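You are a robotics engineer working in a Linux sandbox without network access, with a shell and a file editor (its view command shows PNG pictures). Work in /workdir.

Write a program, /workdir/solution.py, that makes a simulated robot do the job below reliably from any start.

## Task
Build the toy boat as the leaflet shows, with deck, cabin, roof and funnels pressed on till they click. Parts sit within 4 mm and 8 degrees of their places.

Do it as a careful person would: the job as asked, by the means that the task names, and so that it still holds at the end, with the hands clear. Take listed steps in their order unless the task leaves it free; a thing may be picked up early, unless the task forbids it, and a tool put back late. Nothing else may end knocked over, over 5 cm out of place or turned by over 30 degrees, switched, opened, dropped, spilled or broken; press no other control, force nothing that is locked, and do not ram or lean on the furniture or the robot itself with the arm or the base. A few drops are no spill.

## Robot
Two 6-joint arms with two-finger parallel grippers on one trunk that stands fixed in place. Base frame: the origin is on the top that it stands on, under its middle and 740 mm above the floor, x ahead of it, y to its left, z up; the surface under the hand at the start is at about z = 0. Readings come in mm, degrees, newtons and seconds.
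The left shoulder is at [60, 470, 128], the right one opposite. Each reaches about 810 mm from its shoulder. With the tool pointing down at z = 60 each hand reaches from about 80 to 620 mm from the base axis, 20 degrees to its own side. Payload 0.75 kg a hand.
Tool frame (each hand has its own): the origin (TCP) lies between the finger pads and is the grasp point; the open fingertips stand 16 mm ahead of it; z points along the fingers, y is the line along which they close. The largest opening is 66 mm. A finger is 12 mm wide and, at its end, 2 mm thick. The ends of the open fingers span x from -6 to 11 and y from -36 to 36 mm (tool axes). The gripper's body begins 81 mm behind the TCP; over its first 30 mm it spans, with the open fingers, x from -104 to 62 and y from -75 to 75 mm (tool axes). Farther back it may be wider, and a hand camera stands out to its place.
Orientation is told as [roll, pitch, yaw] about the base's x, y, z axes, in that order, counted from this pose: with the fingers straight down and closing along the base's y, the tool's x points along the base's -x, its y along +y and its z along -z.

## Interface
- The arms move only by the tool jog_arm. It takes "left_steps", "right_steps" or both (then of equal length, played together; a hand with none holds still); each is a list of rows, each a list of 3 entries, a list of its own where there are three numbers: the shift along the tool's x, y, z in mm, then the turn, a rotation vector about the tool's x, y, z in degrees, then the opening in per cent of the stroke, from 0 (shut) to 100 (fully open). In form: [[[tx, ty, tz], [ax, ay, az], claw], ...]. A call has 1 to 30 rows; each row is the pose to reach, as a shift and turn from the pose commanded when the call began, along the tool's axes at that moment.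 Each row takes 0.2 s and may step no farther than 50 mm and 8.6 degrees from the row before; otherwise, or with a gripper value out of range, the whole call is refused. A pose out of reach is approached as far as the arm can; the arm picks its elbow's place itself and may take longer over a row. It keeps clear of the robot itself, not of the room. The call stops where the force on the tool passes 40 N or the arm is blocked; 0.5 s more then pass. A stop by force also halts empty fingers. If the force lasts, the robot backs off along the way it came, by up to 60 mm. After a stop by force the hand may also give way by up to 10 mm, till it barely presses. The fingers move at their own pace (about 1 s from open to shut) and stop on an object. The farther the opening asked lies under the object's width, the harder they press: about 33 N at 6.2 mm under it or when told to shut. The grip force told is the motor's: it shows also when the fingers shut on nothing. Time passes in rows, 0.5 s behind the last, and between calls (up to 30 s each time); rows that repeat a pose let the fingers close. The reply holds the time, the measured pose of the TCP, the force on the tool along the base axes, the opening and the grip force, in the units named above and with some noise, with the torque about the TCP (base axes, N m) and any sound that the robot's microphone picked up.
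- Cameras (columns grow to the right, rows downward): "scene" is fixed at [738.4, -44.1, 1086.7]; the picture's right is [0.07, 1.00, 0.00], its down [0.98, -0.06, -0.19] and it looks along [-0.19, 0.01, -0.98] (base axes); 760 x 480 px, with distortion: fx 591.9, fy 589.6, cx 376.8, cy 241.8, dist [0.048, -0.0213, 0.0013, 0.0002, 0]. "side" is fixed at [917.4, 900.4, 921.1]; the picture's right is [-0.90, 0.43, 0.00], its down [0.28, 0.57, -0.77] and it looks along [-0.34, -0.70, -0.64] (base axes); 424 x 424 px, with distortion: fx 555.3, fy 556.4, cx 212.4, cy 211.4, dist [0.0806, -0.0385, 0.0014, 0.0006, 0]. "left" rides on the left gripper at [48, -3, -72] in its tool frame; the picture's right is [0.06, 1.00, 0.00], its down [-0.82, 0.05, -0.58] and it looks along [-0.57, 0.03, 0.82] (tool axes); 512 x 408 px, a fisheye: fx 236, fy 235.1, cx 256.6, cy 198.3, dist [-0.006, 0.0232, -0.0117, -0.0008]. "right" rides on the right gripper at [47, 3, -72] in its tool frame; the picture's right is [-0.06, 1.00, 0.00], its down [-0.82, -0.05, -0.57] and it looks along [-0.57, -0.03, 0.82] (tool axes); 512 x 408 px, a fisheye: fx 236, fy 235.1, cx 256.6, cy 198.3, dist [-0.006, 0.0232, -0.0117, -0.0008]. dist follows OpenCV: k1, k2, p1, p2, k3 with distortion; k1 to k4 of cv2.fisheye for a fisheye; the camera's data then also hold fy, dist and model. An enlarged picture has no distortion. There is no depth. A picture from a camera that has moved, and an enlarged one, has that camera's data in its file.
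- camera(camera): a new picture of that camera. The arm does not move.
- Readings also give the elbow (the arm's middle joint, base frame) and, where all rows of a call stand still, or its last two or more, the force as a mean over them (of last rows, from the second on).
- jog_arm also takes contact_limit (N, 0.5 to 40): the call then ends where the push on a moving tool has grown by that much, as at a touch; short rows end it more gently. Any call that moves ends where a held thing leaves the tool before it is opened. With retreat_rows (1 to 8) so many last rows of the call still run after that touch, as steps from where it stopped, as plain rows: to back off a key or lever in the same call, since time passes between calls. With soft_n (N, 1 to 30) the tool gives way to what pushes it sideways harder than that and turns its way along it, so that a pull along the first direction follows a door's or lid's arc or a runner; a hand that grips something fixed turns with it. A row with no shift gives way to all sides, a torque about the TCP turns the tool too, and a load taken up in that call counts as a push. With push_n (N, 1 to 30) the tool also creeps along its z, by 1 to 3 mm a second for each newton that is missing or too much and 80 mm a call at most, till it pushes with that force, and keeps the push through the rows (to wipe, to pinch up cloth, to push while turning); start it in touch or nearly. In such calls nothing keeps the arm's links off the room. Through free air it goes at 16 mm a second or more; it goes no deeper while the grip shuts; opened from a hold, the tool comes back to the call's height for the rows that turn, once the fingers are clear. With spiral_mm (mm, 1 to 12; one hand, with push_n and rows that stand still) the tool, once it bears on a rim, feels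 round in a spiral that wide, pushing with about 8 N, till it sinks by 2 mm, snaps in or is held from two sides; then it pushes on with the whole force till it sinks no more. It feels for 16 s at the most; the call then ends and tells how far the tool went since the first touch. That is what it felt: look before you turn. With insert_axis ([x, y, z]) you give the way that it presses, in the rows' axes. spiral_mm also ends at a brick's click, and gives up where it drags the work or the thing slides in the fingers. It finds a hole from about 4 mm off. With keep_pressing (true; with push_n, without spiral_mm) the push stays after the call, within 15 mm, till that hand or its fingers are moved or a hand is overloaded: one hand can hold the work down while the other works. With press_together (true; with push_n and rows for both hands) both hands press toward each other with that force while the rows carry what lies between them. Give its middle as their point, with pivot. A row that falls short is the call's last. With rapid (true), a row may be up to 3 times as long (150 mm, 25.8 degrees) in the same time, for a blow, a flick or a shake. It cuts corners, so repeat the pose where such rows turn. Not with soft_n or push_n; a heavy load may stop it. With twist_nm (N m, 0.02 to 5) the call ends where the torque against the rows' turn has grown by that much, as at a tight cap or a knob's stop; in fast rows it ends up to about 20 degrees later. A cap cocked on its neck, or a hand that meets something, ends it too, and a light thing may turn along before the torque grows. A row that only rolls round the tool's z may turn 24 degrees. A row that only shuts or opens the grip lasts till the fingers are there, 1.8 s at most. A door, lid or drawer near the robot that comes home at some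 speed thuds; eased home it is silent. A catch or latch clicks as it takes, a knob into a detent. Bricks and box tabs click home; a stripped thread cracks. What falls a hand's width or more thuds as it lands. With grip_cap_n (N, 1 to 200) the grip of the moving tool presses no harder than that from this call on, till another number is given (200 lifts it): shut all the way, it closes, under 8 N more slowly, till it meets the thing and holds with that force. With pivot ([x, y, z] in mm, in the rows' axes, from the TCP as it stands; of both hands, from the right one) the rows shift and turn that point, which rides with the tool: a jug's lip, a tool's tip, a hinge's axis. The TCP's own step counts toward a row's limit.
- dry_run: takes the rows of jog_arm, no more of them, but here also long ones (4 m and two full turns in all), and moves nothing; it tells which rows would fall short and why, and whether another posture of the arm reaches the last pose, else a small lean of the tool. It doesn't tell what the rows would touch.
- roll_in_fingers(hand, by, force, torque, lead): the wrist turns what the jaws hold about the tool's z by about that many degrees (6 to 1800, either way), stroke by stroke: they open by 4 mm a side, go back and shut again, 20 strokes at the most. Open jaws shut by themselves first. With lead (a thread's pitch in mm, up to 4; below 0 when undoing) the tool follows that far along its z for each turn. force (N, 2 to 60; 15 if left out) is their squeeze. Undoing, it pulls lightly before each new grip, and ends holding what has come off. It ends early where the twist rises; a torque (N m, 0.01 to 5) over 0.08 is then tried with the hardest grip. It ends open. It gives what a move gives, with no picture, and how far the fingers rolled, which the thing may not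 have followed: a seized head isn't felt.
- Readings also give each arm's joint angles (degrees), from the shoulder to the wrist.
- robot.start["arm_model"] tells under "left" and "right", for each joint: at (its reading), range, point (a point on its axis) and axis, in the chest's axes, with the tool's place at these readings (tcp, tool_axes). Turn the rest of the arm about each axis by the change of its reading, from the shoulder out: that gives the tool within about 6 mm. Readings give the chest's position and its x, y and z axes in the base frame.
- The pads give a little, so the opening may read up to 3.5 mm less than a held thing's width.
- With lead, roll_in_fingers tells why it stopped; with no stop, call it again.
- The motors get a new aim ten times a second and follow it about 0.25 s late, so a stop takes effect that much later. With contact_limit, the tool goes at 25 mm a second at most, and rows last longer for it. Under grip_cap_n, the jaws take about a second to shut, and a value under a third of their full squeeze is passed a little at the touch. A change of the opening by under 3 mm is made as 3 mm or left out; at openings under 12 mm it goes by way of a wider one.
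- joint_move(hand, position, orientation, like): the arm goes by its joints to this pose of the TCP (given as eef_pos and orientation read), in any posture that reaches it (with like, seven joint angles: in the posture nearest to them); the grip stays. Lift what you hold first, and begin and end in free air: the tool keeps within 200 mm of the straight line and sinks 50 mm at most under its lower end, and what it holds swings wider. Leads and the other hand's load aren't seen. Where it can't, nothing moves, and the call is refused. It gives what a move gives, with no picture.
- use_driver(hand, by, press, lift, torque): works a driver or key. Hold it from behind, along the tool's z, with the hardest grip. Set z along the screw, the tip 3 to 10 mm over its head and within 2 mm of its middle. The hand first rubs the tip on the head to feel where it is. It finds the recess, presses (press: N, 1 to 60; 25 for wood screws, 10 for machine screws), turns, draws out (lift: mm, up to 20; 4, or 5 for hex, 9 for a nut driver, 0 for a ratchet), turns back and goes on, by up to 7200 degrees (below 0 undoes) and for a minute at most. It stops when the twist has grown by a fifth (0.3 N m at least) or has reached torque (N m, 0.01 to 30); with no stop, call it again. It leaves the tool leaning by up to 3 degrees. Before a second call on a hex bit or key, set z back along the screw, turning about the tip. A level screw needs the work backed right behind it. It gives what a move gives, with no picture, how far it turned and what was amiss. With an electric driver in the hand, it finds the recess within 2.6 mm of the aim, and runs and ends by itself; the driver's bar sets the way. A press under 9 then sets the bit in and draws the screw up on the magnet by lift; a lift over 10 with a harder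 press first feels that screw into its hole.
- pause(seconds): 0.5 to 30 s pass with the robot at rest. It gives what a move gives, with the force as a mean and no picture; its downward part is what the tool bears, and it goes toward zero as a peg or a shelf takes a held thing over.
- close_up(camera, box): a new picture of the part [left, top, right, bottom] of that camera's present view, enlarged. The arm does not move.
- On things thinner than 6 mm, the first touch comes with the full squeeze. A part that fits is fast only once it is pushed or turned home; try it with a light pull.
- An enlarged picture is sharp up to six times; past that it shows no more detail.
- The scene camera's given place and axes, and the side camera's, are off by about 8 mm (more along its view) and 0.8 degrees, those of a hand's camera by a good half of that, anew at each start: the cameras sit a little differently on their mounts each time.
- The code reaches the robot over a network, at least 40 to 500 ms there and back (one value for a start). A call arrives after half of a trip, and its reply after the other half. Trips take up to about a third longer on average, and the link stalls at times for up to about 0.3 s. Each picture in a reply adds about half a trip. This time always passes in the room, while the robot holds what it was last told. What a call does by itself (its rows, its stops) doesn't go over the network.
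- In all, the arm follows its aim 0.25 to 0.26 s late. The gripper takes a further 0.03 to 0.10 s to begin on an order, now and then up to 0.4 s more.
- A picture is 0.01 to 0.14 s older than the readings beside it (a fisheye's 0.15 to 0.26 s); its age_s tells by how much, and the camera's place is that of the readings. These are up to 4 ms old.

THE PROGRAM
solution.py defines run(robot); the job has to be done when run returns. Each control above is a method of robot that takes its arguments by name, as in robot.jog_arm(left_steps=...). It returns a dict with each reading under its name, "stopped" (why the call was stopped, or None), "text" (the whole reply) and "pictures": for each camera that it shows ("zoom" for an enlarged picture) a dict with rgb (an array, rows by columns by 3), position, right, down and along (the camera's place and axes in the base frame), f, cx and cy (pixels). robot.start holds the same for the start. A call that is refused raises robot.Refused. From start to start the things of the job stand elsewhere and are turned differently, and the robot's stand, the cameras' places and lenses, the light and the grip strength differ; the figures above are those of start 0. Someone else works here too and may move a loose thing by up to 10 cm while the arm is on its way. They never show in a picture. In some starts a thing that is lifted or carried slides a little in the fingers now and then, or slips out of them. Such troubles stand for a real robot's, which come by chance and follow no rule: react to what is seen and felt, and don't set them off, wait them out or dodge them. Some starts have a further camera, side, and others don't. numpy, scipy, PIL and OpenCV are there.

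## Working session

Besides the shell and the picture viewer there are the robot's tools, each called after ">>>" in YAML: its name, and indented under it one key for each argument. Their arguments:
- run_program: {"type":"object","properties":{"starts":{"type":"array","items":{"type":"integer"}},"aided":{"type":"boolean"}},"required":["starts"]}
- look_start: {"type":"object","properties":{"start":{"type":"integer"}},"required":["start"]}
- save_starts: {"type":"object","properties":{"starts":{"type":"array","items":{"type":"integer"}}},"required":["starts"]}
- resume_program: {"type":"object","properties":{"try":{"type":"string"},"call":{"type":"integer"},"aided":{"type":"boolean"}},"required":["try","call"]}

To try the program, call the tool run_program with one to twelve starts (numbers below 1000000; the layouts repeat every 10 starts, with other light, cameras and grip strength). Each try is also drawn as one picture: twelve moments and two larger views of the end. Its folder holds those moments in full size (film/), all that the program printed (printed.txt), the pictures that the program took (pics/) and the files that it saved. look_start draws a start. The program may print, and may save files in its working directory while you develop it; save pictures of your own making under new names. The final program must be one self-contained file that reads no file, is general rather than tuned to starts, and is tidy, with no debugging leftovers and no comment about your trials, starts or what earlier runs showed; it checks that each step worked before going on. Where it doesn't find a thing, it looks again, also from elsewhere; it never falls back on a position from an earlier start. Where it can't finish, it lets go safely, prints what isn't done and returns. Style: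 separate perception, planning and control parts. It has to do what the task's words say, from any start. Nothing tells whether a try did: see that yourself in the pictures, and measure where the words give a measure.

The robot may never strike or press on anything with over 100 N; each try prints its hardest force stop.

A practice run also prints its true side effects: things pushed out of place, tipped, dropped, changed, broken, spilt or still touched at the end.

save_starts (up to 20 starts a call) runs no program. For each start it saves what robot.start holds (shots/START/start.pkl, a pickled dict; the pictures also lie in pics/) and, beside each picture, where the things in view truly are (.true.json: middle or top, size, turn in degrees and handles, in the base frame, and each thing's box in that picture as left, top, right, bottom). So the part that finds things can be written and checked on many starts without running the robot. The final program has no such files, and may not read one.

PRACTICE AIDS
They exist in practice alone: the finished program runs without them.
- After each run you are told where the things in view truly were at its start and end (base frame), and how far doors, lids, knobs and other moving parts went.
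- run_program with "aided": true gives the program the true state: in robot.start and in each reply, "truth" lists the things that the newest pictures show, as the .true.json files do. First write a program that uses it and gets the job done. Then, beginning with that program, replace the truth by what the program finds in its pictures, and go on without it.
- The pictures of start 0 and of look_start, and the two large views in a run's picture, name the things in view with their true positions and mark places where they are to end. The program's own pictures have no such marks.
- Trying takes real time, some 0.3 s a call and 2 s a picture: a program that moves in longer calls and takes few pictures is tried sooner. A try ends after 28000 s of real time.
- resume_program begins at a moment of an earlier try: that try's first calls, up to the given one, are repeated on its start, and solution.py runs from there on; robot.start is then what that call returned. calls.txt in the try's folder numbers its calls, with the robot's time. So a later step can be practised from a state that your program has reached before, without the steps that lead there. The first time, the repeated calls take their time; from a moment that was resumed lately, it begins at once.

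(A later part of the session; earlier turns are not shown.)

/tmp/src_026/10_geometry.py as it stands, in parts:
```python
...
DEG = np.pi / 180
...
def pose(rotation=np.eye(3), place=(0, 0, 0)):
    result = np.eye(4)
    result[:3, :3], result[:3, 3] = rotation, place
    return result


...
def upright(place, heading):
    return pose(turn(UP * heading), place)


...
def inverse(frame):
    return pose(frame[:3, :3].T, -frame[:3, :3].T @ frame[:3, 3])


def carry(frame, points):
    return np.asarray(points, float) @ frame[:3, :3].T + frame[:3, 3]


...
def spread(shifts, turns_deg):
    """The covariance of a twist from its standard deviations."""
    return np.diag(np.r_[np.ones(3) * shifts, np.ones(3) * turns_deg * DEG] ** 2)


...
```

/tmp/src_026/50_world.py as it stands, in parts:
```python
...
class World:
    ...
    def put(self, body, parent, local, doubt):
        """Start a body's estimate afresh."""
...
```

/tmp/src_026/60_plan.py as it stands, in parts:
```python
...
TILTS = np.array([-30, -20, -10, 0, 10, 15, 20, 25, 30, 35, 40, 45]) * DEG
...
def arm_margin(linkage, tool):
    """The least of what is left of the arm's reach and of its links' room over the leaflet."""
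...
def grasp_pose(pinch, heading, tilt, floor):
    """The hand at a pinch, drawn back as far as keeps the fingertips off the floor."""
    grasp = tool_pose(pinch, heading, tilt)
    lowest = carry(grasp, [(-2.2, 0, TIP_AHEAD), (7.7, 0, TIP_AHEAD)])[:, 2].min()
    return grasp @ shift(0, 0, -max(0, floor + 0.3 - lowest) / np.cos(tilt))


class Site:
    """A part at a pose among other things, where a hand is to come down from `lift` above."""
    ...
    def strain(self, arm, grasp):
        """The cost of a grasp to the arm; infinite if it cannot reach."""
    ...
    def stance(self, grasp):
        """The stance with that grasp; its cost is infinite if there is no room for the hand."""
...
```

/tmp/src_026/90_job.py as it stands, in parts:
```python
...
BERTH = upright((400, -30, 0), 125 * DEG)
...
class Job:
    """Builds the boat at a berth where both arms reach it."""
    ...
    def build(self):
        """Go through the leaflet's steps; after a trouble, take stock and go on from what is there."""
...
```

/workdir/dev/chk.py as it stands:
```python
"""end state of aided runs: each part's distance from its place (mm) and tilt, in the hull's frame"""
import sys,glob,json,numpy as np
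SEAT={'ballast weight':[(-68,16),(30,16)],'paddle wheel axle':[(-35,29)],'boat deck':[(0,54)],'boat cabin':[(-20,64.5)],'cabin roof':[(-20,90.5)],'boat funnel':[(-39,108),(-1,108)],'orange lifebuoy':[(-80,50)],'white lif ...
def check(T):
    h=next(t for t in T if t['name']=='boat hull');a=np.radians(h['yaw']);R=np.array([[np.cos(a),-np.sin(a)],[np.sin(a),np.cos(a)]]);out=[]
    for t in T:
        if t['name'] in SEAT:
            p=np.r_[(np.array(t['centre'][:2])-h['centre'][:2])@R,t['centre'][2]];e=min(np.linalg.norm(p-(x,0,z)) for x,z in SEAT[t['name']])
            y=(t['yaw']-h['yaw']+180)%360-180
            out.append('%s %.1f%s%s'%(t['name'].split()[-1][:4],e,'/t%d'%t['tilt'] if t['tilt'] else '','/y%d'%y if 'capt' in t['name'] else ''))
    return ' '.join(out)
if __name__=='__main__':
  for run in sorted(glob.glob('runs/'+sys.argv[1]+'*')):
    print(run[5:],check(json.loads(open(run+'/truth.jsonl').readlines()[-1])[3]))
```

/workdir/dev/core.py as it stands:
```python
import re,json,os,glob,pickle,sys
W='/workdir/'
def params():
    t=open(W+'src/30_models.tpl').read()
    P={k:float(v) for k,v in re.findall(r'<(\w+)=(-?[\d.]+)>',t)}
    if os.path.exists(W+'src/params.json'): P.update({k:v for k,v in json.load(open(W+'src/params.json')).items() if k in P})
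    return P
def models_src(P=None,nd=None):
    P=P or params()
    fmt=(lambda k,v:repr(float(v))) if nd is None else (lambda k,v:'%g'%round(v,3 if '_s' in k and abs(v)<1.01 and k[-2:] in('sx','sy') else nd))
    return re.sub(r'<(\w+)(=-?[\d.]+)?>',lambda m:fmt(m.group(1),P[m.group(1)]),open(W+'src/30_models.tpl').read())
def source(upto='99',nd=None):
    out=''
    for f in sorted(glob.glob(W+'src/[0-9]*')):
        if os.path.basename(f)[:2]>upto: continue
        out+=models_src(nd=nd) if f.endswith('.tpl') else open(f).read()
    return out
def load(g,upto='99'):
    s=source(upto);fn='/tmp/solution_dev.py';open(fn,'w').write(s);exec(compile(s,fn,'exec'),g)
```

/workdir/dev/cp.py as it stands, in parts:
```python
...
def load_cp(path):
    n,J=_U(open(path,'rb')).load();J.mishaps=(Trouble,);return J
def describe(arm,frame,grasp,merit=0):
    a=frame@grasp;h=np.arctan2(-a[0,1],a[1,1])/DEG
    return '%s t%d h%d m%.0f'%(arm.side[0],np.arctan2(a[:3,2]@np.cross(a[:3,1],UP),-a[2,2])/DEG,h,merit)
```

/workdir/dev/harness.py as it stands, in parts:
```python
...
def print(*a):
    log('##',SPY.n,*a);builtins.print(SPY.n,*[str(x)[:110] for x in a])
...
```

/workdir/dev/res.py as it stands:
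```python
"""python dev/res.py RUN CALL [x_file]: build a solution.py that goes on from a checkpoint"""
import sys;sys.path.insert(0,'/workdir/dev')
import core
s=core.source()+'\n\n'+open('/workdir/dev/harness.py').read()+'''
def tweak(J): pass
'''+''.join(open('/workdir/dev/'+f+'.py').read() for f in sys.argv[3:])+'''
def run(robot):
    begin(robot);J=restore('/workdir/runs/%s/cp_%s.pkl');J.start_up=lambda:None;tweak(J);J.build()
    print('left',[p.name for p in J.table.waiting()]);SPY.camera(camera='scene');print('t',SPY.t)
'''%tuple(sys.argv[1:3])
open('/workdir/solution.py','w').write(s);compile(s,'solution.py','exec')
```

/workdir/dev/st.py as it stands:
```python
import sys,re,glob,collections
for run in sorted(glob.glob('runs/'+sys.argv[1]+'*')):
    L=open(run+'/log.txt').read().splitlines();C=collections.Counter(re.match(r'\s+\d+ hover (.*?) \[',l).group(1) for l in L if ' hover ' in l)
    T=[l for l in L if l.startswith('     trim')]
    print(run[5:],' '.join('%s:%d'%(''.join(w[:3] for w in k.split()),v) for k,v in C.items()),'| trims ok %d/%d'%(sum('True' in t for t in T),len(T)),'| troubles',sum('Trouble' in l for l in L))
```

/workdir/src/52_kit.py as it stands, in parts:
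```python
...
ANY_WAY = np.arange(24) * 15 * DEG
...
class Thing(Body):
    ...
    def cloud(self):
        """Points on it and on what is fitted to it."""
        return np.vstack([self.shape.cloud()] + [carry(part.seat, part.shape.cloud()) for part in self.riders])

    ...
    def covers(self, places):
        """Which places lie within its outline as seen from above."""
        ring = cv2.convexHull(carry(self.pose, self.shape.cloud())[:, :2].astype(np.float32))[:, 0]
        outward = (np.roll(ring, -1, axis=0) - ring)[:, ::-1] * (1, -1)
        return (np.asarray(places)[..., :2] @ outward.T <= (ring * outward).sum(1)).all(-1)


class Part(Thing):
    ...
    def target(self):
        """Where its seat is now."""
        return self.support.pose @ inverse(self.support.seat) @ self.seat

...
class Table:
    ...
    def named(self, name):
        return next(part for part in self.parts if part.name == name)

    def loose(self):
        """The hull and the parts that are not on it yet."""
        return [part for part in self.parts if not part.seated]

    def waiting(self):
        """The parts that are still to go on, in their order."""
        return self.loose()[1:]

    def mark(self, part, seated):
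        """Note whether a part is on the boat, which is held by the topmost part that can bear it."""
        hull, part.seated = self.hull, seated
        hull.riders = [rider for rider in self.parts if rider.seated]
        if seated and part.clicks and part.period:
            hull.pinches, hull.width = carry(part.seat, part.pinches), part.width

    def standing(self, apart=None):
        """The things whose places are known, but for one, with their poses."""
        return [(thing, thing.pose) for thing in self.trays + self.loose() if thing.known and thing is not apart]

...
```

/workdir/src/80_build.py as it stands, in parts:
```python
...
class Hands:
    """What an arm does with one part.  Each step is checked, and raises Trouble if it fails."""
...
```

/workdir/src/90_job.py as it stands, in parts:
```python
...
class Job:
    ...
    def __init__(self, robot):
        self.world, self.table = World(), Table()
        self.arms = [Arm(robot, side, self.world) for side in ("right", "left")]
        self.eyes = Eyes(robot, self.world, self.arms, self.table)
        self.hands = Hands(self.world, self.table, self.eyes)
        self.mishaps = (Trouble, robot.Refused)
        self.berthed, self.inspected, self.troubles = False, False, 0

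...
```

>>> resume_program:
  try: "027_start42"
  call: 124
  aided: true

```text
start 42: the program crashed; ended at 222 s after 2 calls; force stops 0; side effects: none; picture: runs/028_start42/film.png
truly, at the start (base frame, mm): boat hull middle [480.0, -78.0, 20.0], turned 77.0 degrees; ballast weight middle [605.0, -308.0, 15.0], turned 175.0 degrees; ballast weight middle [609.0, -258.0, 15.0], turned 175.0 degrees; paddle wheel axle middle [488.0, -268.0, 31.0], turned 175.0 degrees; boat mast middle [418.0, 259.0, 51.0], turned 88.0 degrees; toy captain middle [473.0, 257.0, 25.0], turned 88.0 degrees; orange lifebuoy middle [536.0, 248.0, 9.0], turned 88.0 degrees; white lifebuoy middle [600.0, 246.0, 9.0], turned 88.0 degrees; boat deck middle [508.0, -377.0, 22.0], turned 175.0 degrees; boat cabin middle [590.0, 139.0, 24.0], turned 88.0 degrees; cabin roof middle [510.0, 141.0, 15.0], turned 88.0 degrees; boat funnel middle [414.0, 119.0, 22.0], turned 88.0 degrees; boat funnel middle [416.0, 177.0, 22.0], turned 88.0 degrees; boat leaflet middle [193.0, 76.0, 133.0], turned 99.0 degrees; small red t-shirt middle [204.0, -254.0, 11.0], its own corners (two of the hem, then the upper outer ends) [[95.0, -281.0, 12.0], [95.0, -207.0, 8.0], [174.0, -188.0, 9.0], [176.0, -319.0, 11.0]], the middle of its top edge [92.0, -259.0, 8.0], 27% lying open; deck parts tray middle [518.0, -326.0, 7.0], turned 85.0 degrees
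truly, at the end (base frame, mm): boat hull middle [403.0, -25.0, 20.0], turned 125.0 degrees; ballast weight middle [605.0, -308.0, 15.0], turned 175.0 degrees; ballast weight middle [609.0, -258.0, 15.0], turned 175.0 degrees; paddle wheel axle middle [488.0, -268.0, 31.0], turned 175.0 degrees; boat mast middle [418.0, 259.0, 51.0], turned 88.0 degrees; toy captain middle [473.0, 257.0, 25.0], turned 88.0 degrees; orange lifebuoy middle [358.0, -254.0, 5.0], turned 74.0 degrees; white lifebuoy middle [329.0, 77.0, 5.0], turned 32.0 degrees; boat deck middle [508.0, -377.0, 22.0], turned 175.0 degrees; boat cabin middle [590.0, 139.0, 24.0], turned 88.0 degrees; cabin roof middle [510.0, 141.0, 15.0], turned 88.0 degrees; boat funnel middle [414.0, 119.0, 22.0], turned 88.0 degrees; boat funnel middle [416.0, 177.0, 22.0], turned 88.0 degrees; deck parts tray middle [518.0, -326.0, 7.0], turned 85.0 degrees; small red t-shirt middle [204.0, -254.0, 11.0], its own corners (two of the hem, then the upper outer ends) [[95.0, -281.0, 12.0], [95.0, -207.0, 8.0], [174.0, -188.0, 9.0], [176.0, -319.0, 11.0]], the middle of its top edge [92.0, -259.0, 8.0], 27% lying open; cabin parts tray middle [506.0, 186.0, 9.0], turned 88.0 degrees
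Traceback (most recent call last):
  File "solution.py", line 1953, in attempt
    step()
    ~~~~^^
  File "solution.py", line 2179, in <lambda>
    old=getattr(cls,name);setattr(cls,name,lambda self,*a,**k:f(old,self,*a,**k))
                                                              ~^^^^^^^^^^^^^^^^^
  File "solution.py", line 2215, in _
    m,self.mishaps=self.mishaps,None;checkpoint(self);self.mishaps=m;old(self)
                                     ~~~~~~~~~~^^^^^^
  File "solution.py", line 2173, in checkpoint
    P(open('cp_%d.pkl'%SPY.n,'wb')).dump((SPY.n,J));log('== checkpoint call',SPY.n,'t',SPY.t,'real %.0f cpu %.0f'%(time.time()-T0,time.process_time()))
    ~~~~~~~~~~~~~~~~~~~~~~~~~~~~~~~~~~~~^^^^^^^^^^^
AttributeError: Can't get local object 'run.<locals>.<lambda>'

During handling of the above exception, another exception occurred:

Traceback (most recent call last):
  File "solution.py", line 2225, in run
    begin(robot);J=restore('/workdir/runs/027_start42/cp_124.pkl');J.start_up=lambda:None;tweak(J);J.build()
                                                                                                   ~~~~~~~^^
  File "solution.py", line 1967, in build
    self.attempt(self.clear_hands, self.take_stock, self.advance)
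    ~~~~~~~~~~~~^^^^^^^^^^^^^^^^^^^^^^^^^^^^^^^^^^^^^^^^^^^^^^^^^
  File "solution.py", line 1954, in attempt
    except self.mishaps as trouble:
TypeError: catching classes that do not inherit from BaseException is not allowed
```

```bash
cd /workdir && sed -i 's/J.start_up=lambda:None/Job.start_up=lambda s:None/' dev/res.py && python dev/res.py 027_start42 124
```

```text
(no output)
```

>>> resume_program:
  try: "027_start42"
  call: 124
  aided: true

```text
start 42: the program ran to its end; ended at 892 s after 341 calls; force stops 0; side effects: none; picture: runs/029_start42/film.png
truly, at the start (base frame, mm): boat hull middle [480.0, -78.0, 20.0], turned 77.0 degrees; ballast weight middle [605.0, -308.0, 15.0], turned 175.0 degrees; ballast weight middle [609.0, -258.0, 15.0], turned 175.0 degrees; paddle wheel axle middle [488.0, -268.0, 31.0], turned 175.0 degrees; boat mast middle [418.0, 259.0, 51.0], turned 88.0 degrees; toy captain middle [473.0, 257.0, 25.0], turned 88.0 degrees; orange lifebuoy middle [536.0, 248.0, 9.0], turned 88.0 degrees; white lifebuoy middle [600.0, 246.0, 9.0], turned 88.0 degrees; boat deck middle [508.0, -377.0, 22.0], turned 175.0 degrees; boat cabin middle [590.0, 139.0, 24.0], turned 88.0 degrees; cabin roof middle [510.0, 141.0, 15.0], turned 88.0 degrees; boat funnel middle [414.0, 119.0, 22.0], turned 88.0 degrees; boat funnel middle [416.0, 177.0, 22.0], turned 88.0 degrees; boat leaflet middle [193.0, 76.0, 133.0], turned 99.0 degrees; small red t-shirt middle [204.0, -254.0, 11.0], its own corners (two of the hem, then the upper outer ends) [[95.0, -281.0, 12.0], [95.0, -207.0, 8.0], [174.0, -188.0, 9.0], [176.0, -319.0, 11.0]], the middle of its top edge [92.0, -259.0, 8.0], 27% lying open; deck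 parts tray middle [518.0, -326.0, 7.0], turned 85.0 degrees
truly, at the end (base frame, mm): boat hull middle [400.0, -23.0, 20.0], turned 124.0 degrees; ballast weight middle [385.0, 2.0, 16.0], turned -56.0 degrees; ballast weight middle [439.0, -79.0, 16.0], turned 124.0 degrees; paddle wheel axle middle [421.0, -51.0, 29.0], turned -146.0 degrees; boat mast middle [418.0, 259.0, 51.0], turned 88.0 degrees; toy captain middle [473.0, 257.0, 25.0], turned 88.0 degrees; orange lifebuoy middle [446.0, -90.0, 50.0], turned 156.0 degrees; white lifebuoy middle [329.0, 77.0, 5.0], turned 32.0 degrees; boat deck middle [400.0, -23.0, 54.0], turned 124.0 degrees; boat cabin middle [412.0, -40.0, 65.0], turned 124.0 degrees; cabin roof middle [412.0, -40.0, 91.0], turned 124.0 degrees; boat funnel middle [400.0, -23.0, 108.0], turned 93.0 degrees; boat funnel middle [423.0, -56.0, 108.0], turned 61.0 degrees; deck parts tray middle [518.0, -326.0, 7.0], turned 85.0 degrees; small red t-shirt middle [204.0, -254.0, 11.0], its own corners (two of the hem, then the upper outer ends) [[95.0, -281.0, 12.0], [95.0, -207.0, 8.0], [174.0, -188.0, 9.0], [176.0, -319.0, 11.0]], the middle of its top edge [92.0, -259.0, 8.0], 27% lying open; cabin parts tray middle [506.0, 186.0, 9.0], turned 88.0 degrees
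432 Trouble: no arm can take the white buoy to the boat where it stands
436 Trouble: no arm can take the white buoy to the boat where it stands
440 Trouble: no arm can take the white buoy to the boat where it stands
444 Trouble: no arm can take the white buoy to the boat where it stands
448 Trouble: no arm can take the white buoy to the boat where it stands
452 Trouble: no arm can take the white buoy to the boat where it stands
456 Trouble: no arm can take the white buoy to the boat where it stands
460 Trouble: no arm can take the white buoy to the boat where it stands
464 Trouble: no arm can take the white buoy to the boat where it stands
464 left ['white buoy', 'captain', 'mast']
465 t 743.9
```

```bash
cd /workdir && ls runs/029_start42/film | head -20; ls runs/029_start42/pics | tail -3; cat dev/cp.py; python dev/st.py 029; python dev/chk.py 029
```

```text
00_222s.png
01_249s.png
02_299s.png
03_333s.png
04_390s.png
05_435s.png
06_510s.png
07_566s.png
08_661s.png
09_737s.png
10_872s.png
11_892s.png
518_zoom.png
519_scene.json
519_scene.png
"""load a checkpoint into the present sources"""
import sys,pickle,time,json,glob,os
sys.path.insert(0,'/workdir/dev')
import core
core.load(globals(),'99')
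np.set_printoptions(suppress=True,precision=1,linewidth=200)
class _U(pickle.Unpickler):
    def persistent_load(s,n): return None if n=='robot' else globals()[n]
def load_cp(path):
    n,J=_U(open(path,'rb')).load();J.mishaps=(Trouble,);return J
def describe(arm,frame,grasp,merit=0):
    a=frame@grasp;h=np.arctan2(-a[0,1],a[1,1])/DEG
    return '%s t%d h%d m%.0f'%(arm.side[0],np.arctan2(a[:3,2]@np.cross(a[:3,1],UP),-a[2,2])/DEG,h,merit)
029_start42 aftwei:1 forwei:1 axl:1 dec:1 cab:1 roo:1 aftfun:1 forfun:1 orabuo:1 | trims ok 13/18 | troubles 9
029_start42 weig 1.8 weig 1.0 axle 1.8/t11 mast 230.9 capt 266.7/y-36 life 1.4 life 210.0 deck 0.0 cabi 1.0 roof 1.0 funn 1.0 funn 1.4
```

View /workdir/runs/029_start42/film.png

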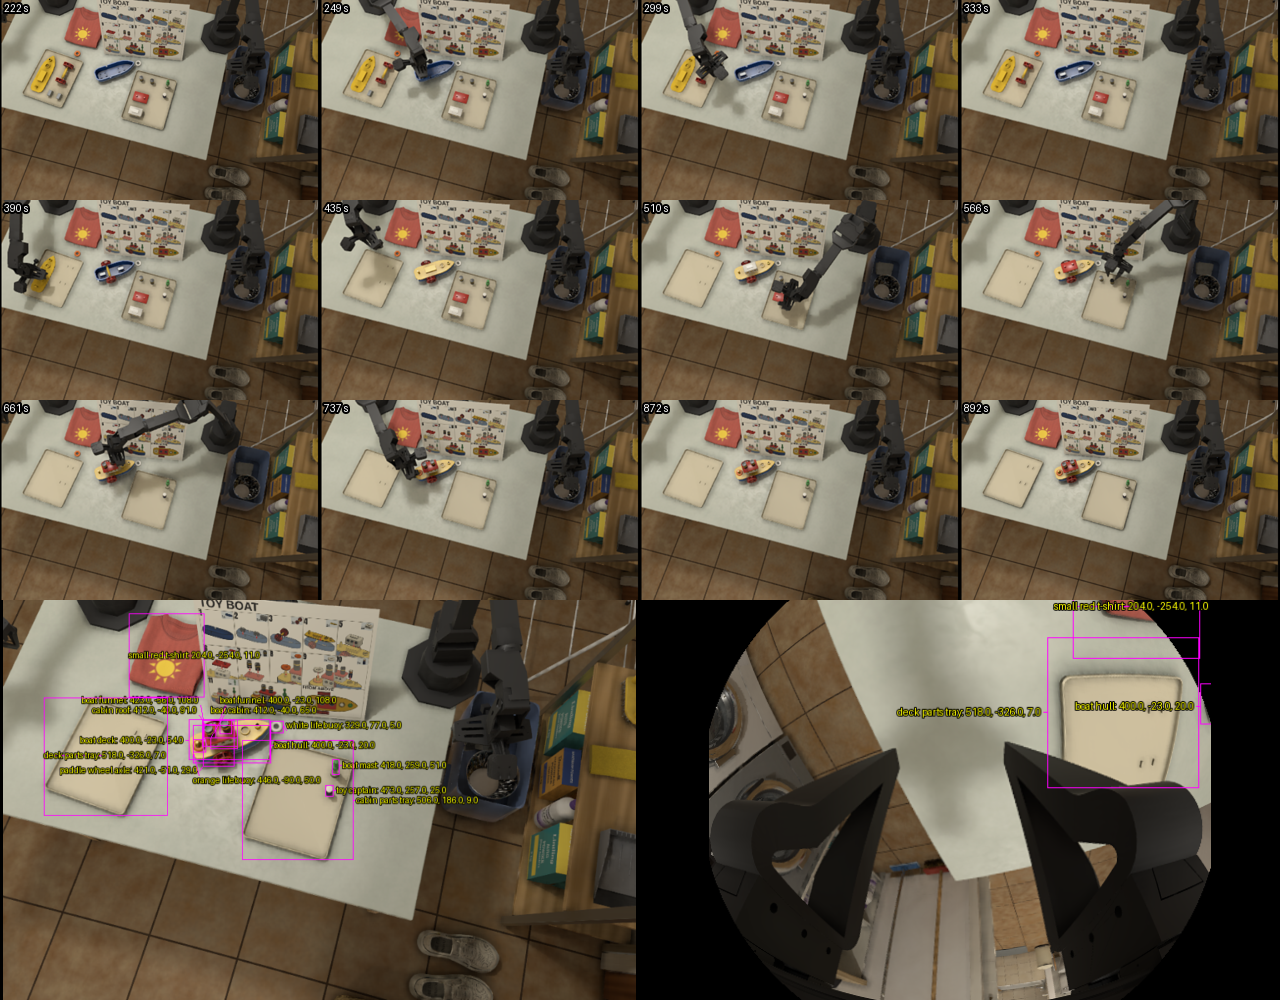

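```bash
cd /workdir && cat > /tmp/t1.py <<'E'
exec(open('/workdir/dev/cp.py').read())
J=load_cp('runs/027_start42/cp_101.pkl');T=J.table;p=T.named('white buoy');now=T.standing(p)
print(p.pose[:3,3],T.hull.pose[:3,3])
for lee in (0,3):
  S=Site(p,p.pose,now,45,lee)
  for arm in J.arms:
    ok=[];reach=0
    for tilt in TILTS:
        for h in ANY_WAY:
            g=grasp_pose(p.pinches[0],h,tilt,p.foot);s=S.strain(arm,g)
            if np.isfinite(s):
                reach+=1;st=S.stance(g)
                if np.isfinite(st.cost): ok.append(describe(arm,p.pose,g,s+st.cost))
    print(lee,arm.side,reach,ok[:12])
for arm in J.arms:
    best=sorted([(arm_margin(arm.linkage,p.pose@grasp_pose(p.pinches[0],h,t,0)),describe(arm,p.pose,grasp_pose(p.pinches[0],h,t,0))) for t in TILTS for h in ANY_WAY])[-5:]
    print(best)
E
python /tmp/t1.py; python - <<'E'
import json,glob
for s in range(10):
    T=json.load(open(glob.glob(f'/workdir/shots/{s}/pics/*scene.true.json')[0]));T=T['things'] if isinstance(T,dict) else T
    print(s,[{k:v for k,v in t.items() if k in('centre','size','yaw','tilt','foot_top_z')} for t in T if 'leaflet' in t['name'] or (s==0 and 'shirt' in t['name'])])
E
```

```text
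[331.1  72.4   0.1] [481.7 -82.5  -0. ]
0 right 30 []
0 left 102 ['l t-10 h13 m27']
3 right 40 []
3 left 121 ['l t-10 h13 m25']
[(np.float64(25.88550612646361), 'r t-29 h-61 m0'), (np.float64(27.169616095522457), 'r t44 h103 m0'), (np.float64(29.147678642560223), 'r t34 h118 m0'), (np.float64(33.02057565960726), 'r t39 h118 m0'), (np.float64(36.16548389599228), 'r t44 h118 m0')]
[(np.float64(37.10638461147114), 'l t45 h-106 m0'), (np.float64(37.116466797745545), 'l t-30 h58 m0'), (np.float64(38.65734784619606), 'l t45 h-121 m0'), (np.float64(40.293055239024696), 'l t35 h-121 m0'), (np.float64(40.77966532618643), 'l t40 h-121 m0')]
0 [{'centre': [196.0, 156.0, 133.0], 'size': [420.0, 193.0, 265.0], 'yaw': 87.0, 'tilt': 0, 'foot_top_z': [0.0, 265.0]}, {'centre': [204.0, -254.0, 11.0]}]
1 [{'centre': [193.0, 72.0, 133.0], 'size': [420.0, 193.0, 265.0], 'yaw': 89.0, 'tilt': 0, 'foot_top_z': [0.0, 265.0]}]
2 [{'centre': [193.0, 76.0, 133.0], 'size': [420.0, 193.0, 265.0], 'yaw': 99.0, 'tilt': 0, 'foot_top_z': [0.0, 265.0]}]
3 [{'centre': [198.0, 119.0, 133.0], 'size': [420.0, 193.0, 265.0], 'yaw': 89.0, 'tilt': 0, 'foot_top_z': [0.0, 265.0]}]
4 [{'centre': [198.0, 104.0, 133.0], 'size': [420.0, 193.0, 265.0], 'yaw': 88.0, 'tilt': 0, 'foot_top_z': [0.0, 265.0]}]
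5 [{'centre': [188.0, 75.0, 133.0], 'size': [420.0, 193.0, 265.0], 'yaw': 92.0, 'tilt': 0, 'foot_top_z': [0.0, 265.0]}]
6 [{'centre': [190.0, 73.0, 133.0], 'size': [420.0, 193.0, 265.0], 'yaw': 83.0, 'tilt': 0, 'foot_top_z': [0.0, 265.0]}]
7 [{'centre': [186.0, 145.0, 133.0], 'size': [420.0, 193.0, 265.0], 'yaw': 81.0, 'tilt': 0, 'foot_top_z': [0.0, 265.0]}]
8 [{'centre': [178.0, 130.0, 133.0], 'size': [420.0, 193.0, 265.0], 'yaw': 86.0, 'tilt': 0, 'foot_top_z': [0.0, 265.0]}]
9 [{'centre': [196.0, 136.0, 133.0], 'size': [420.0, 193.0, 265.0], 'yaw': 88.0, 'tilt': 0, 'foot_top_z': [0.0, 265.0]}]
```

View /workdir/runs/029_start42/pics/519_scene.png

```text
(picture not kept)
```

```bash
cd /workdir && cat > dev/moves.py <<'E'
"""jumps of things that no hand held (aided runs)"""
import json,glob,sys,os,numpy as np
seenkeys=set()
for run in sorted(r for p in sys.argv[1:] for r in glob.glob('runs/'+p+'*')):
    if not os.path.exists(run+'/truth.jsonl') or not os.path.exists(run+'/arm.jsonl'): continue
    A=[json.loads(l) for l in open(run+'/arm.jsonl')];last={}
    N={'hull':'boat hull','aft weight':'ballast weight','fore weight':'ballast weight','axle':'paddle wheel axle','deck':'boat deck','cabin':'boat cabin','roof':'cabin roof','aft funnel':'boat funnel','fore funnel':'boat funnel','orange buoy':'orange lifebuoy','white buoy':'white lifebuoy','captain':'toy captain','mast':'boat mast'}
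    for l in open(run+'/truth.jsonl'):
        n,t,cam,T=json.loads(l);by={}
        for x in T: by.setdefault(x['name'],[]).append(x)
        for name,xs in by.items():
            if name in last:
                n0,old=last[name]
                held=any(N.get(a['held'])==name or a['held']=='hull' and xs[0]['centre'][2]>15 and name!='boat mast' and abs(xs[0]['centre'][1]+50)<130 for a in A if n0-1<=a['n']<=n)
                for x in xs:
                    d=min(old,key=lambda o:np.linalg.norm(np.subtract(o['centre'],x['centre'])))
                    if len(xs)<=len(old) and not held and np.linalg.norm(np.subtract(d['centre'],x['centre']))>14:
                        print(run[5:],n0,n,t,name,d['centre'],d['yaw'],'->',x['centre'],x['yaw'],'tilt',x['tilt'])
                if len(xs)<len(old): xs=xs+[o for o in old if min(np.linalg.norm(np.subtract(o['centre'],x['centre'])) for x in xs)>10][:len(old)-len(xs)]
            last[name]=(n,xs)
E
python dev/moves.py 01 02 | cut -c1-170
```

```text
019_start28 34 38 78.8 boat hull [459.0, -77.0, 20.0] 87.0 -> [518.0, -69.0, 20.0] 88.0 tilt 0
019_start31 40 43 90.7 boat hull [479.0, -74.0, 20.0] 115.0 -> [525.0, -111.0, 20.0] 115.0 tilt 0
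019_start32 400 403 719.7 boat funnel [414.0, 119.0, 22.0] 88.0 -> [498.0, 122.0, 22.0] 94.0 tilt 2
026_start27 180 185 345.2 boat hull [404.0, -51.0, 20.0] 124.0 -> [405.0, -80.0, 20.0] 116.0 tilt 0
026_start27 212 219 433.5 boat hull [382.0, -100.0, 20.0] 116.0 -> [381.0, -115.0, 20.0] 117.0 tilt 0
026_start27 212 219 433.5 orange lifebuoy [379.0, -200.0, 5.0] 78.0 -> [367.0, -212.0, 5.0] 75.0 tilt 0
026_start27 219 222 437.2 boat hull [381.0, -115.0, 20.0] 117.0 -> [379.0, -137.0, 20.0] 117.0 tilt 0
026_start34 297 300 504.6 cabin roof [501.0, 144.0, 15.0] 91.0 -> [559.0, 173.0, 15.0] 85.0 tilt 0
026_start37 192 194 338.3 boat deck [504.0, -407.0, 22.0] 176.0 -> [493.0, -379.0, 22.0] 176.0 tilt 0
027_start40 40 44 92.1 boat funnel [429.0, 123.0, 22.0] 97.0 -> [474.0, 123.0, 22.0] 76.0 tilt 0
027_start42 92 95 166.8 white lifebuoy [392.0, 2.0, 5.0] 29.0 -> [329.0, 77.0, 5.0] 32.0 tilt 0
027_start43 67 70 121.4 white lifebuoy [611.0, 258.0, 9.0] 92.0 -> [551.0, 211.0, 9.0] 95.0 tilt 0
027_start45 44 47 90.2 boat hull [445.0, -101.0, 20.0] 111.0 -> [535.0, -113.0, 20.0] 108.0 tilt 0
```

```bash
cd /workdir && cat > dev/t_mover.py <<'E'
"""planner alone, with a simulated mover: python dev/t_mover.py seed0 seed1 [name]"""
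exec(open('/workdir/dev/cp.py').read())
import io,contextlib,builtins
LEAF=[(196,156,87),(193,72,89),(193,76,99),(198,119,89),(198,104,88),(188,75,92),(190,73,83),(186,145,81),(178,130,86),(196,136,88)]
RUNS={int(r.split('start')[1])%10:r for r in sorted(glob.glob('runs/02[67]*'))}
def ring_of(t,frame): return cv2.convexHull(carry(frame,t.cloud())[:,:2].astype(np.float32))
def gap(t,frame,o,of):
    a,b=ring_of(t,frame),ring_of(o,of)
    if cv2.intersectConvexConvex(a,b)[0]>0: return -1
    return min(min(-cv2.pointPolygonTest(a,tuple(map(float,p[0])),True) for p in b),min(-cv2.pointPolygonTest(b,tuple(map(float,p[0])),True) for p in a))
def displace(J,rng,lay,name):
    T=J.table;C=[p for p in T.loose() if p.name!='mast' and (not name or name in p.name)]
    if not C: return None
    p=C[rng.integers(len(C))];tray=next((t for t in T.trays if t.covers(p.pose[:3,3])),None)
    for _ in range(200):
        a=rng.uniform(0,2*np.pi);f=p.pose@upright((0,0,0),rng.uniform(-22,22)*DEG);f[:2,3]+=rng.uniform(30,100)*np.array([np.cos(a),np.sin(a)])
        pts=carry(f,p.cloud())
        if tray:
            q=carry(inverse(tray.pose),pts)
            if (np.abs(q[:,:2])>(104,129)).any(): continue
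        else:
            x,y,h=LEAF[lay];q=carry(inverse(upright((x,y,0),h*DEG)),pts)
            if ((np.abs(q[:,0])<215)&(q[:,1]>-102)).any() or pts[:,0].max()>690: continue
            if ((pts[:,0]<305)&(np.abs(pts[:,1]+254)<115)).any(): continue
            if any(gap(p,f,t,t.pose)<4 for t in T.trays): continue
        if any(gap(p,f,o,o.pose)<4 for o in T.loose() if o is not p): continue
        old=p.pose;p.local=f;return '%s %s->%s'%(p.name,old[:2,3].round(),f[:2,3].round())
def take(self,arm,part,st):
    if part.home is None: part.home=part.pose
    EV.append('%s:%s'%(arm.side[0],part.name[:7]));arm.held=self.world.put(part,arm.hand,inverse(st.grasp),spread(1,1))
def set_down(self,arm,goal,st):
    part,arm.held=arm.held,None;self.world.put(part,None,goal,spread(1,1));EV[-1]+='>%d,%d'%tuple(goal[:2,3])
    for o in self.table.loose()+self.table.trays:
        if o is not part and not(o in self.table.trays and o.covers(goal[:3,3])) and gap(part,goal,o,o.pose)<1: BAD.append('%s hits %s'%(part.name,o.name))
def seat(self,arm,st):
    part,arm.held=arm.held,None;self.world.put(part,part.support,inverse(part.support.seat)@part.seat,spread(1,1));self.table.mark(part,True)
Hands.take,Hands.set_down,Hands.seat=take,set_down,seat
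Job.start_up=Job.clear_hands=lambda s:None
Job.inspect=lambda s:setattr(s,'inspected',True)
def trial(seed,name=None,verbose=False):
    global EV,BAD
    rng=np.random.default_rng(seed);lay=seed%10;J=load_cp(sorted(glob.glob(RUNS[lay]+'/cp_*'),key=lambda f:int(f.split('_')[-1][:-4]))[0]);EV=[];BAD=[];what=[]
    when=rng.integers(0,6) if rng.random()<.6 else rng.integers(5,16);count=[0]
    def stock(s):
        if count[0]==when: what.append(displace(J,rng,lay,name))
        count[0]+=1
    Job.take_stock=stock;out=io.StringIO();t=time.time()
    with contextlib.redirect_stdout(out): J.build()
    left=[p.name for p in J.table.waiting()]
    if left or BAD or verbose or len(EV)>19: print(seed,'FAIL' if left else 'ok',left[:1],BAD,'at',when,what,len(EV),'moves, troubles',out.getvalue().count('Trouble'),'%.0fs'%(time.time()-t),flush=True)
    if verbose: print(' '.join(EV));print(out.getvalue()[:300])
    return J,bool(left or BAD)
if __name__=='__main__':
    a,b=map(int,sys.argv[1:3]);t=time.time()
    print('bad',sum(trial(s,(sys.argv[3:]+[None])[0],b-a==1)[1] for s in range(a,b)),'of',b-a,'%.0fs'%(time.time()-t))
E
export OMP_NUM_THREADS=1 OPENBLAS_NUM_THREADS=1; python dev/t_mover.py 0 1; (timeout 550 python dev/t_mover.py 1 40 > /tmp/m1.txt & timeout 550 python dev/t_mover.py 40 80 > /tmp/m2.txt; wait); cat /tmp/m1.txt /tmp/m2.txt
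```

```text
0 FAIL ['roof'] [] at 10 ['roof [516. 156.]->[600. 178.]'] 10 moves, troubles 9 25s
l:orange >390,0 r:orange >390,-170 l:white b>390,0 r:white b>350,-260 r:hull>400,-30 r:aft wei r:fore we r:axle r:deck l:cabin
Trouble: no arm can take the roof to the boat where it stands
Trouble: no arm can take the roof to the boat where it stands
Trouble: no arm can take the roof to the boat where it stands
Trouble: no arm can take the roof to the boat where it stands
Trouble: no arm can take the roof to the boat where 
bad 1 of 1 25s
12 FAIL ['roof'] [] at 5 ['captain [471. 247.]->[495. 229.]'] 10 moves, troubles 9 22s
32 FAIL ['roof'] [] at 5 ['roof [507. 130.]->[458. 162.]'] 10 moves, troubles 9 22s
33 FAIL ['roof'] [] at 2 ['roof [519. 120.]->[476. 173.]'] 10 moves, troubles 9 25s
40 FAIL ['roof'] [] at 5 ['fore funnel [418. 177.]->[465. 152.]'] 10 moves, troubles 9 23s
56 FAIL ['cabin'] [] at 9 ['hull [400. -30.]->[468. -38.]'] 9 moves, troubles 9 16s
71 FAIL ['roof'] [] at 2 ['roof [503. 143.]->[448. 197.]'] 10 moves, troubles 9 25s
75 FAIL ['aft weight'] [] at 1 ['aft weight [ 602. -242.]->[ 521. -210.]'] 5 moves, troubles 9 38s
```

```bash
cd /workdir && cat > /tmp/t2.py <<'E'
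import sys;sys.argv=sys.argv[:1]+sys.argv[1:]
__name__='x';exec(open('/workdir/dev/t_mover.py').read())
def stances(J,p,frame,others,lee):
    S=Site(p,frame,others,45,lee);out=[]
    for arm in J.arms:
        ok=[]
        for pinch in p.pinches:
          for tilt in TILTS:
            for h in p.headings:
                g=grasp_pose(pinch,h,tilt,p.foot)
                if np.isfinite(S.strain(arm,g)) and np.isfinite(S.stance(g).cost): ok.append('%d'%round(tilt/DEG))
        out.append(arm.side[0]+':'+','.join(dict.fromkeys(ok)))
    return ' '.join(out)
for s in map(int,sys.argv[1:]):
    J,bad=trial(s);T=J.table
    if not bad: print(s,'fine');continue
    p=T.waiting()[0];o=T.standing(p)
    print('   take',stances(J,p,p.pose,o,0),'| leeway',stances(J,p,p.pose,o,3),'| put',stances(J,p,p.target(),o,3),'| hull',T.hull.pose[:2,3],stances(J,T.hull,T.hull.pose,T.standing(T.hull),3),'berth',stances(J,T.hull,BERTH,T.standing(T.hull),3))
    print('   without:',[(q.name,stances(J,p,p.pose,[x for x in o if x[0] is not q],0)) for q,_ in o if np.linalg.norm(q.pose[:2,3]-p.pose[:2,3])<130])
E
export OMP_NUM_THREADS=1 OPENBLAS_NUM_THREADS=1; (python /tmp/t2.py 0 12 32 33 > /tmp/m1.txt & python /tmp/t2.py 40 56 71 75 > /tmp/m2.txt; wait); cat /tmp/m1.txt /tmp/m2.txt
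```

```text
0 FAIL ['roof'] [] at 10 ['roof [516. 156.]->[600. 178.]'] 10 moves, troubles 9 22s
   take r: l: | leeway r: l: | put r:-30,-20,-10,0,10,15,20,25,30,35,40,45 l:30,35,40,45 | hull [400. -30.] r:-30,-20,-10,0,10,15,20,25,30,35,40,45 l:30,35,40,45 berth r:-30,-20,-10,0,10,15,20,25,30,35,40,45 l:30,35,40,45
   without: [('tray', 'r: l:')]
12 FAIL ['roof'] [] at 5 ['captain [471. 247.]->[495. 229.]'] 10 moves, troubles 9 21s
   take r: l:-30,-20,15,20,25 | leeway r: l:-30,-20,15,20,25 | put r:-30,-20,-10,0,10,15,20,25,30,35,40,45 l:30,35,40,45 | hull [400. -30.] r:-30,-20,-10,0,10,15,20,25,30,35,40,45 l:30,35,40,45 berth r:-30,-20,-10,0,10,15,20,25,30,35,40,45 l:30,35,40,45
   without: [('tray', 'r: l:-30,-20,15,20,25'), ('aft funnel', 'r: l:-30,-20,15,20,25'), ('fore funnel', 'r: l:-30,-20,15,20,25'), ('captain', 'r: l:-30,-20,15,20,25,30,35,40')]
32 FAIL ['roof'] [] at 5 ['roof [507. 130.]->[458. 162.]'] 10 moves, troubles 9 21s
   take r: l: | leeway r: l: | put r:-30,-20,-10,0,10,15,20,25,30,35,40,45 l:30,35,40,45 | hull [400. -30.] r:-30,-20,-10,0,10,15,20,25,30,35,40,45 l:30,35,40,45 berth r:-30,-20,-10,0,10,15,20,25,30,35,40,45 l:30,35,40,45
   without: [('tray', 'r: l:'), ('aft funnel', 'r: l:'), ('fore funnel', 'r: l:'), ('captain', 'r: l:'), ('mast', 'r: l:')]
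33 FAIL ['roof'] [] at 2 ['roof [519. 120.]->[476. 173.]'] 10 moves, troubles 9 22s
   take r: l:-10,10,15 | leeway r: l:-10,0,10,15 | put r:-30,-20,-10,0,10,15,20,25,30,35,40,45 l:30,35,40,45 | hull [400. -30.] r:-30,-20,-10,0,10,15,20,25,30,35,40,45 l:30,35,40,45 berth r:-30,-20,-10,0,10,15,20,25,30,35,40,45 l:30,35,40,45
   without: [('tray', 'r: l:-10,10,15'), ('aft funnel', 'r: l:-10,10,15'), ('fore funnel', 'r: l:-10,0,10,15'), ('captain', 'r: l:-10,10,15'), ('mast', 'r: l:-30,-20,-10,10,15,20,25,30,35,40')]
40 FAIL ['roof'] [] at 5 ['fore funnel [418. 177.]->[465. 152.]'] 10 moves, troubles 9 20s
   take r: l: | leeway r: l: | put r:-30,-20,-10,0,10,15,20,25,30,35,40,45 l:30,35,40,45 | hull [400. -30.] r:-30,-20,-10,0,10,15,20,25,30,35,40,45 l:30,35,40,45 berth r:-30,-20,-10,0,10,15,20,25,30,35,40,45 l:30,35,40,45
   without: [('tray', 'r: l:'), ('aft funnel', 'r: l:'), ('fore funnel', 'r: l:-30,-20,-10,10,15,20,25,30,35,40'), ('captain', 'r: l:')]
56 FAIL ['cabin'] [] at 9 ['hull [400. -30.]->[468. -38.]'] 9 moves, troubles 9 15s
   take r: l:35,40,45 | leeway r: l:-30,35,40,45 | put r: l: | hull [467.6 -38.2] r: l: berth r:-30,-20,-10,0,10,15,20,25,30,35,40,45 l:30,35,40,45
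   without: [('tray', 'r: l:35,40,45'), ('roof', 'r: l:35,40,45')]
71 FAIL ['roof'] [] at 2 ['roof [503. 143.]->[448. 197.]'] 10 moves, troubles 9 24s
   take r: l:0,10 | leeway r: l:0,10 | put r:-30,-20,-10,0,10,15,20,25,30,35,40,45 l:30,35,40,45 | hull [400. -30.] r:-30,-20,-10,0,10,15,20,25,30,35,40,45 l:30,35,40,45 berth r:-30,-20,-10,0,10,15,20,25,30,35,40,45 l:30,35,40,45
   without: [('tray', 'r: l:0,10'), ('aft funnel', 'r: l:-10,0,10,15'), ('fore funnel', 'r: l:0,10'), ('captain', 'r: l:0,10'), ('mast', 'r: l:-30,-20,-10,0,10,15,20,25,30,35,40')]
75 FAIL ['aft weight'] [] at 1 ['aft weight [ 602. -242.]->[ 521. -210.]'] 5 moves, troubles 9 35s
   take r: l: | leeway r: l: | put r:-30,-20,-10,0,10,15,20,25,30,35 l: | hull [400. -30.] r:-30,-20,-10,0,10,15,20,25,30,35,40,45 l:25,30,35,40,45 berth r:-30,-20,-10,0,10,15,20,25,30,35,40,45 l:25,30,35,40,45
   without: [('tray', 'r: l:'), ('fore weight', 'r: l:'), ('axle', 'r:-10,0,10,15,20,25,30,35,40,45 l:')]
```

```bash
cd /workdir && grep -n "\.width\|pinches\|headings\|\.fills" src/*.py | grep -v "arm.width\b.*finger_shape" | cut -c1-170
```

```text
src/52_kit.py:39:    pinches: points between the fingertips; width and headings: the fingers' gap and directions
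src/52_kit.py:45:    def __init__(self, name, shape, support, seat, period, pinches, width, headings, depth, clicks=False, snug=False):
src/52_kit.py:48:        self.pinches, self.width, self.headings = np.array(pinches, float), width, headings
src/52_kit.py:55:        return max(0.5, self.width - 6) < opening < self.width + 2.5
src/52_kit.py:119:            hull.pinches, hull.width = carry(part.seat, part.pinches), part.width
src/55_eyes.py:92:            screens.add(finger_shape(camera.arm.width, 1.2), frame @ camera.arm.hand.pose)
src/55_eyes.py:227:        camera, shape = arm.camera, finger_shape(arm.width)
src/55_eyes.py:228:        view = self.shoot(camera, self.surround(arm.hand, camera, [(3, y * arm.width / 2, z) for y in (1, -1) for z in (16, -15)]))
src/60_plan.py:137:                opening = min(self.part.width + spare, STROKE)
src/60_plan.py:156:    steps = np.round(part.turns * len(part.headings) / (2 * np.pi)).astype(int)
src/60_plan.py:158:    for arm, pinch, tilt in itertools.product(arms, part.pinches, TILTS):
src/60_plan.py:159:        grasps = [grasp_pose(pinch, heading, tilt, part.foot) for heading in part.headings]
src/70_arm.py:43:        self.width, self.force = reply[self.side + "_grip_width"], np.array(reply[self.side + "_wrist_force"], float)
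src/70_arm.py:73:            if self.held and not self.held.fills(min(self.width, self.held.width)):
src/80_build.py:21:        solids = hand_solids(max(arm.width, opening or 0))
src/80_build.py:75:        if not part.fills(arm.width):
src/90_job.py:61:            if part and arm.width < min(part.width / 2, 2):
```

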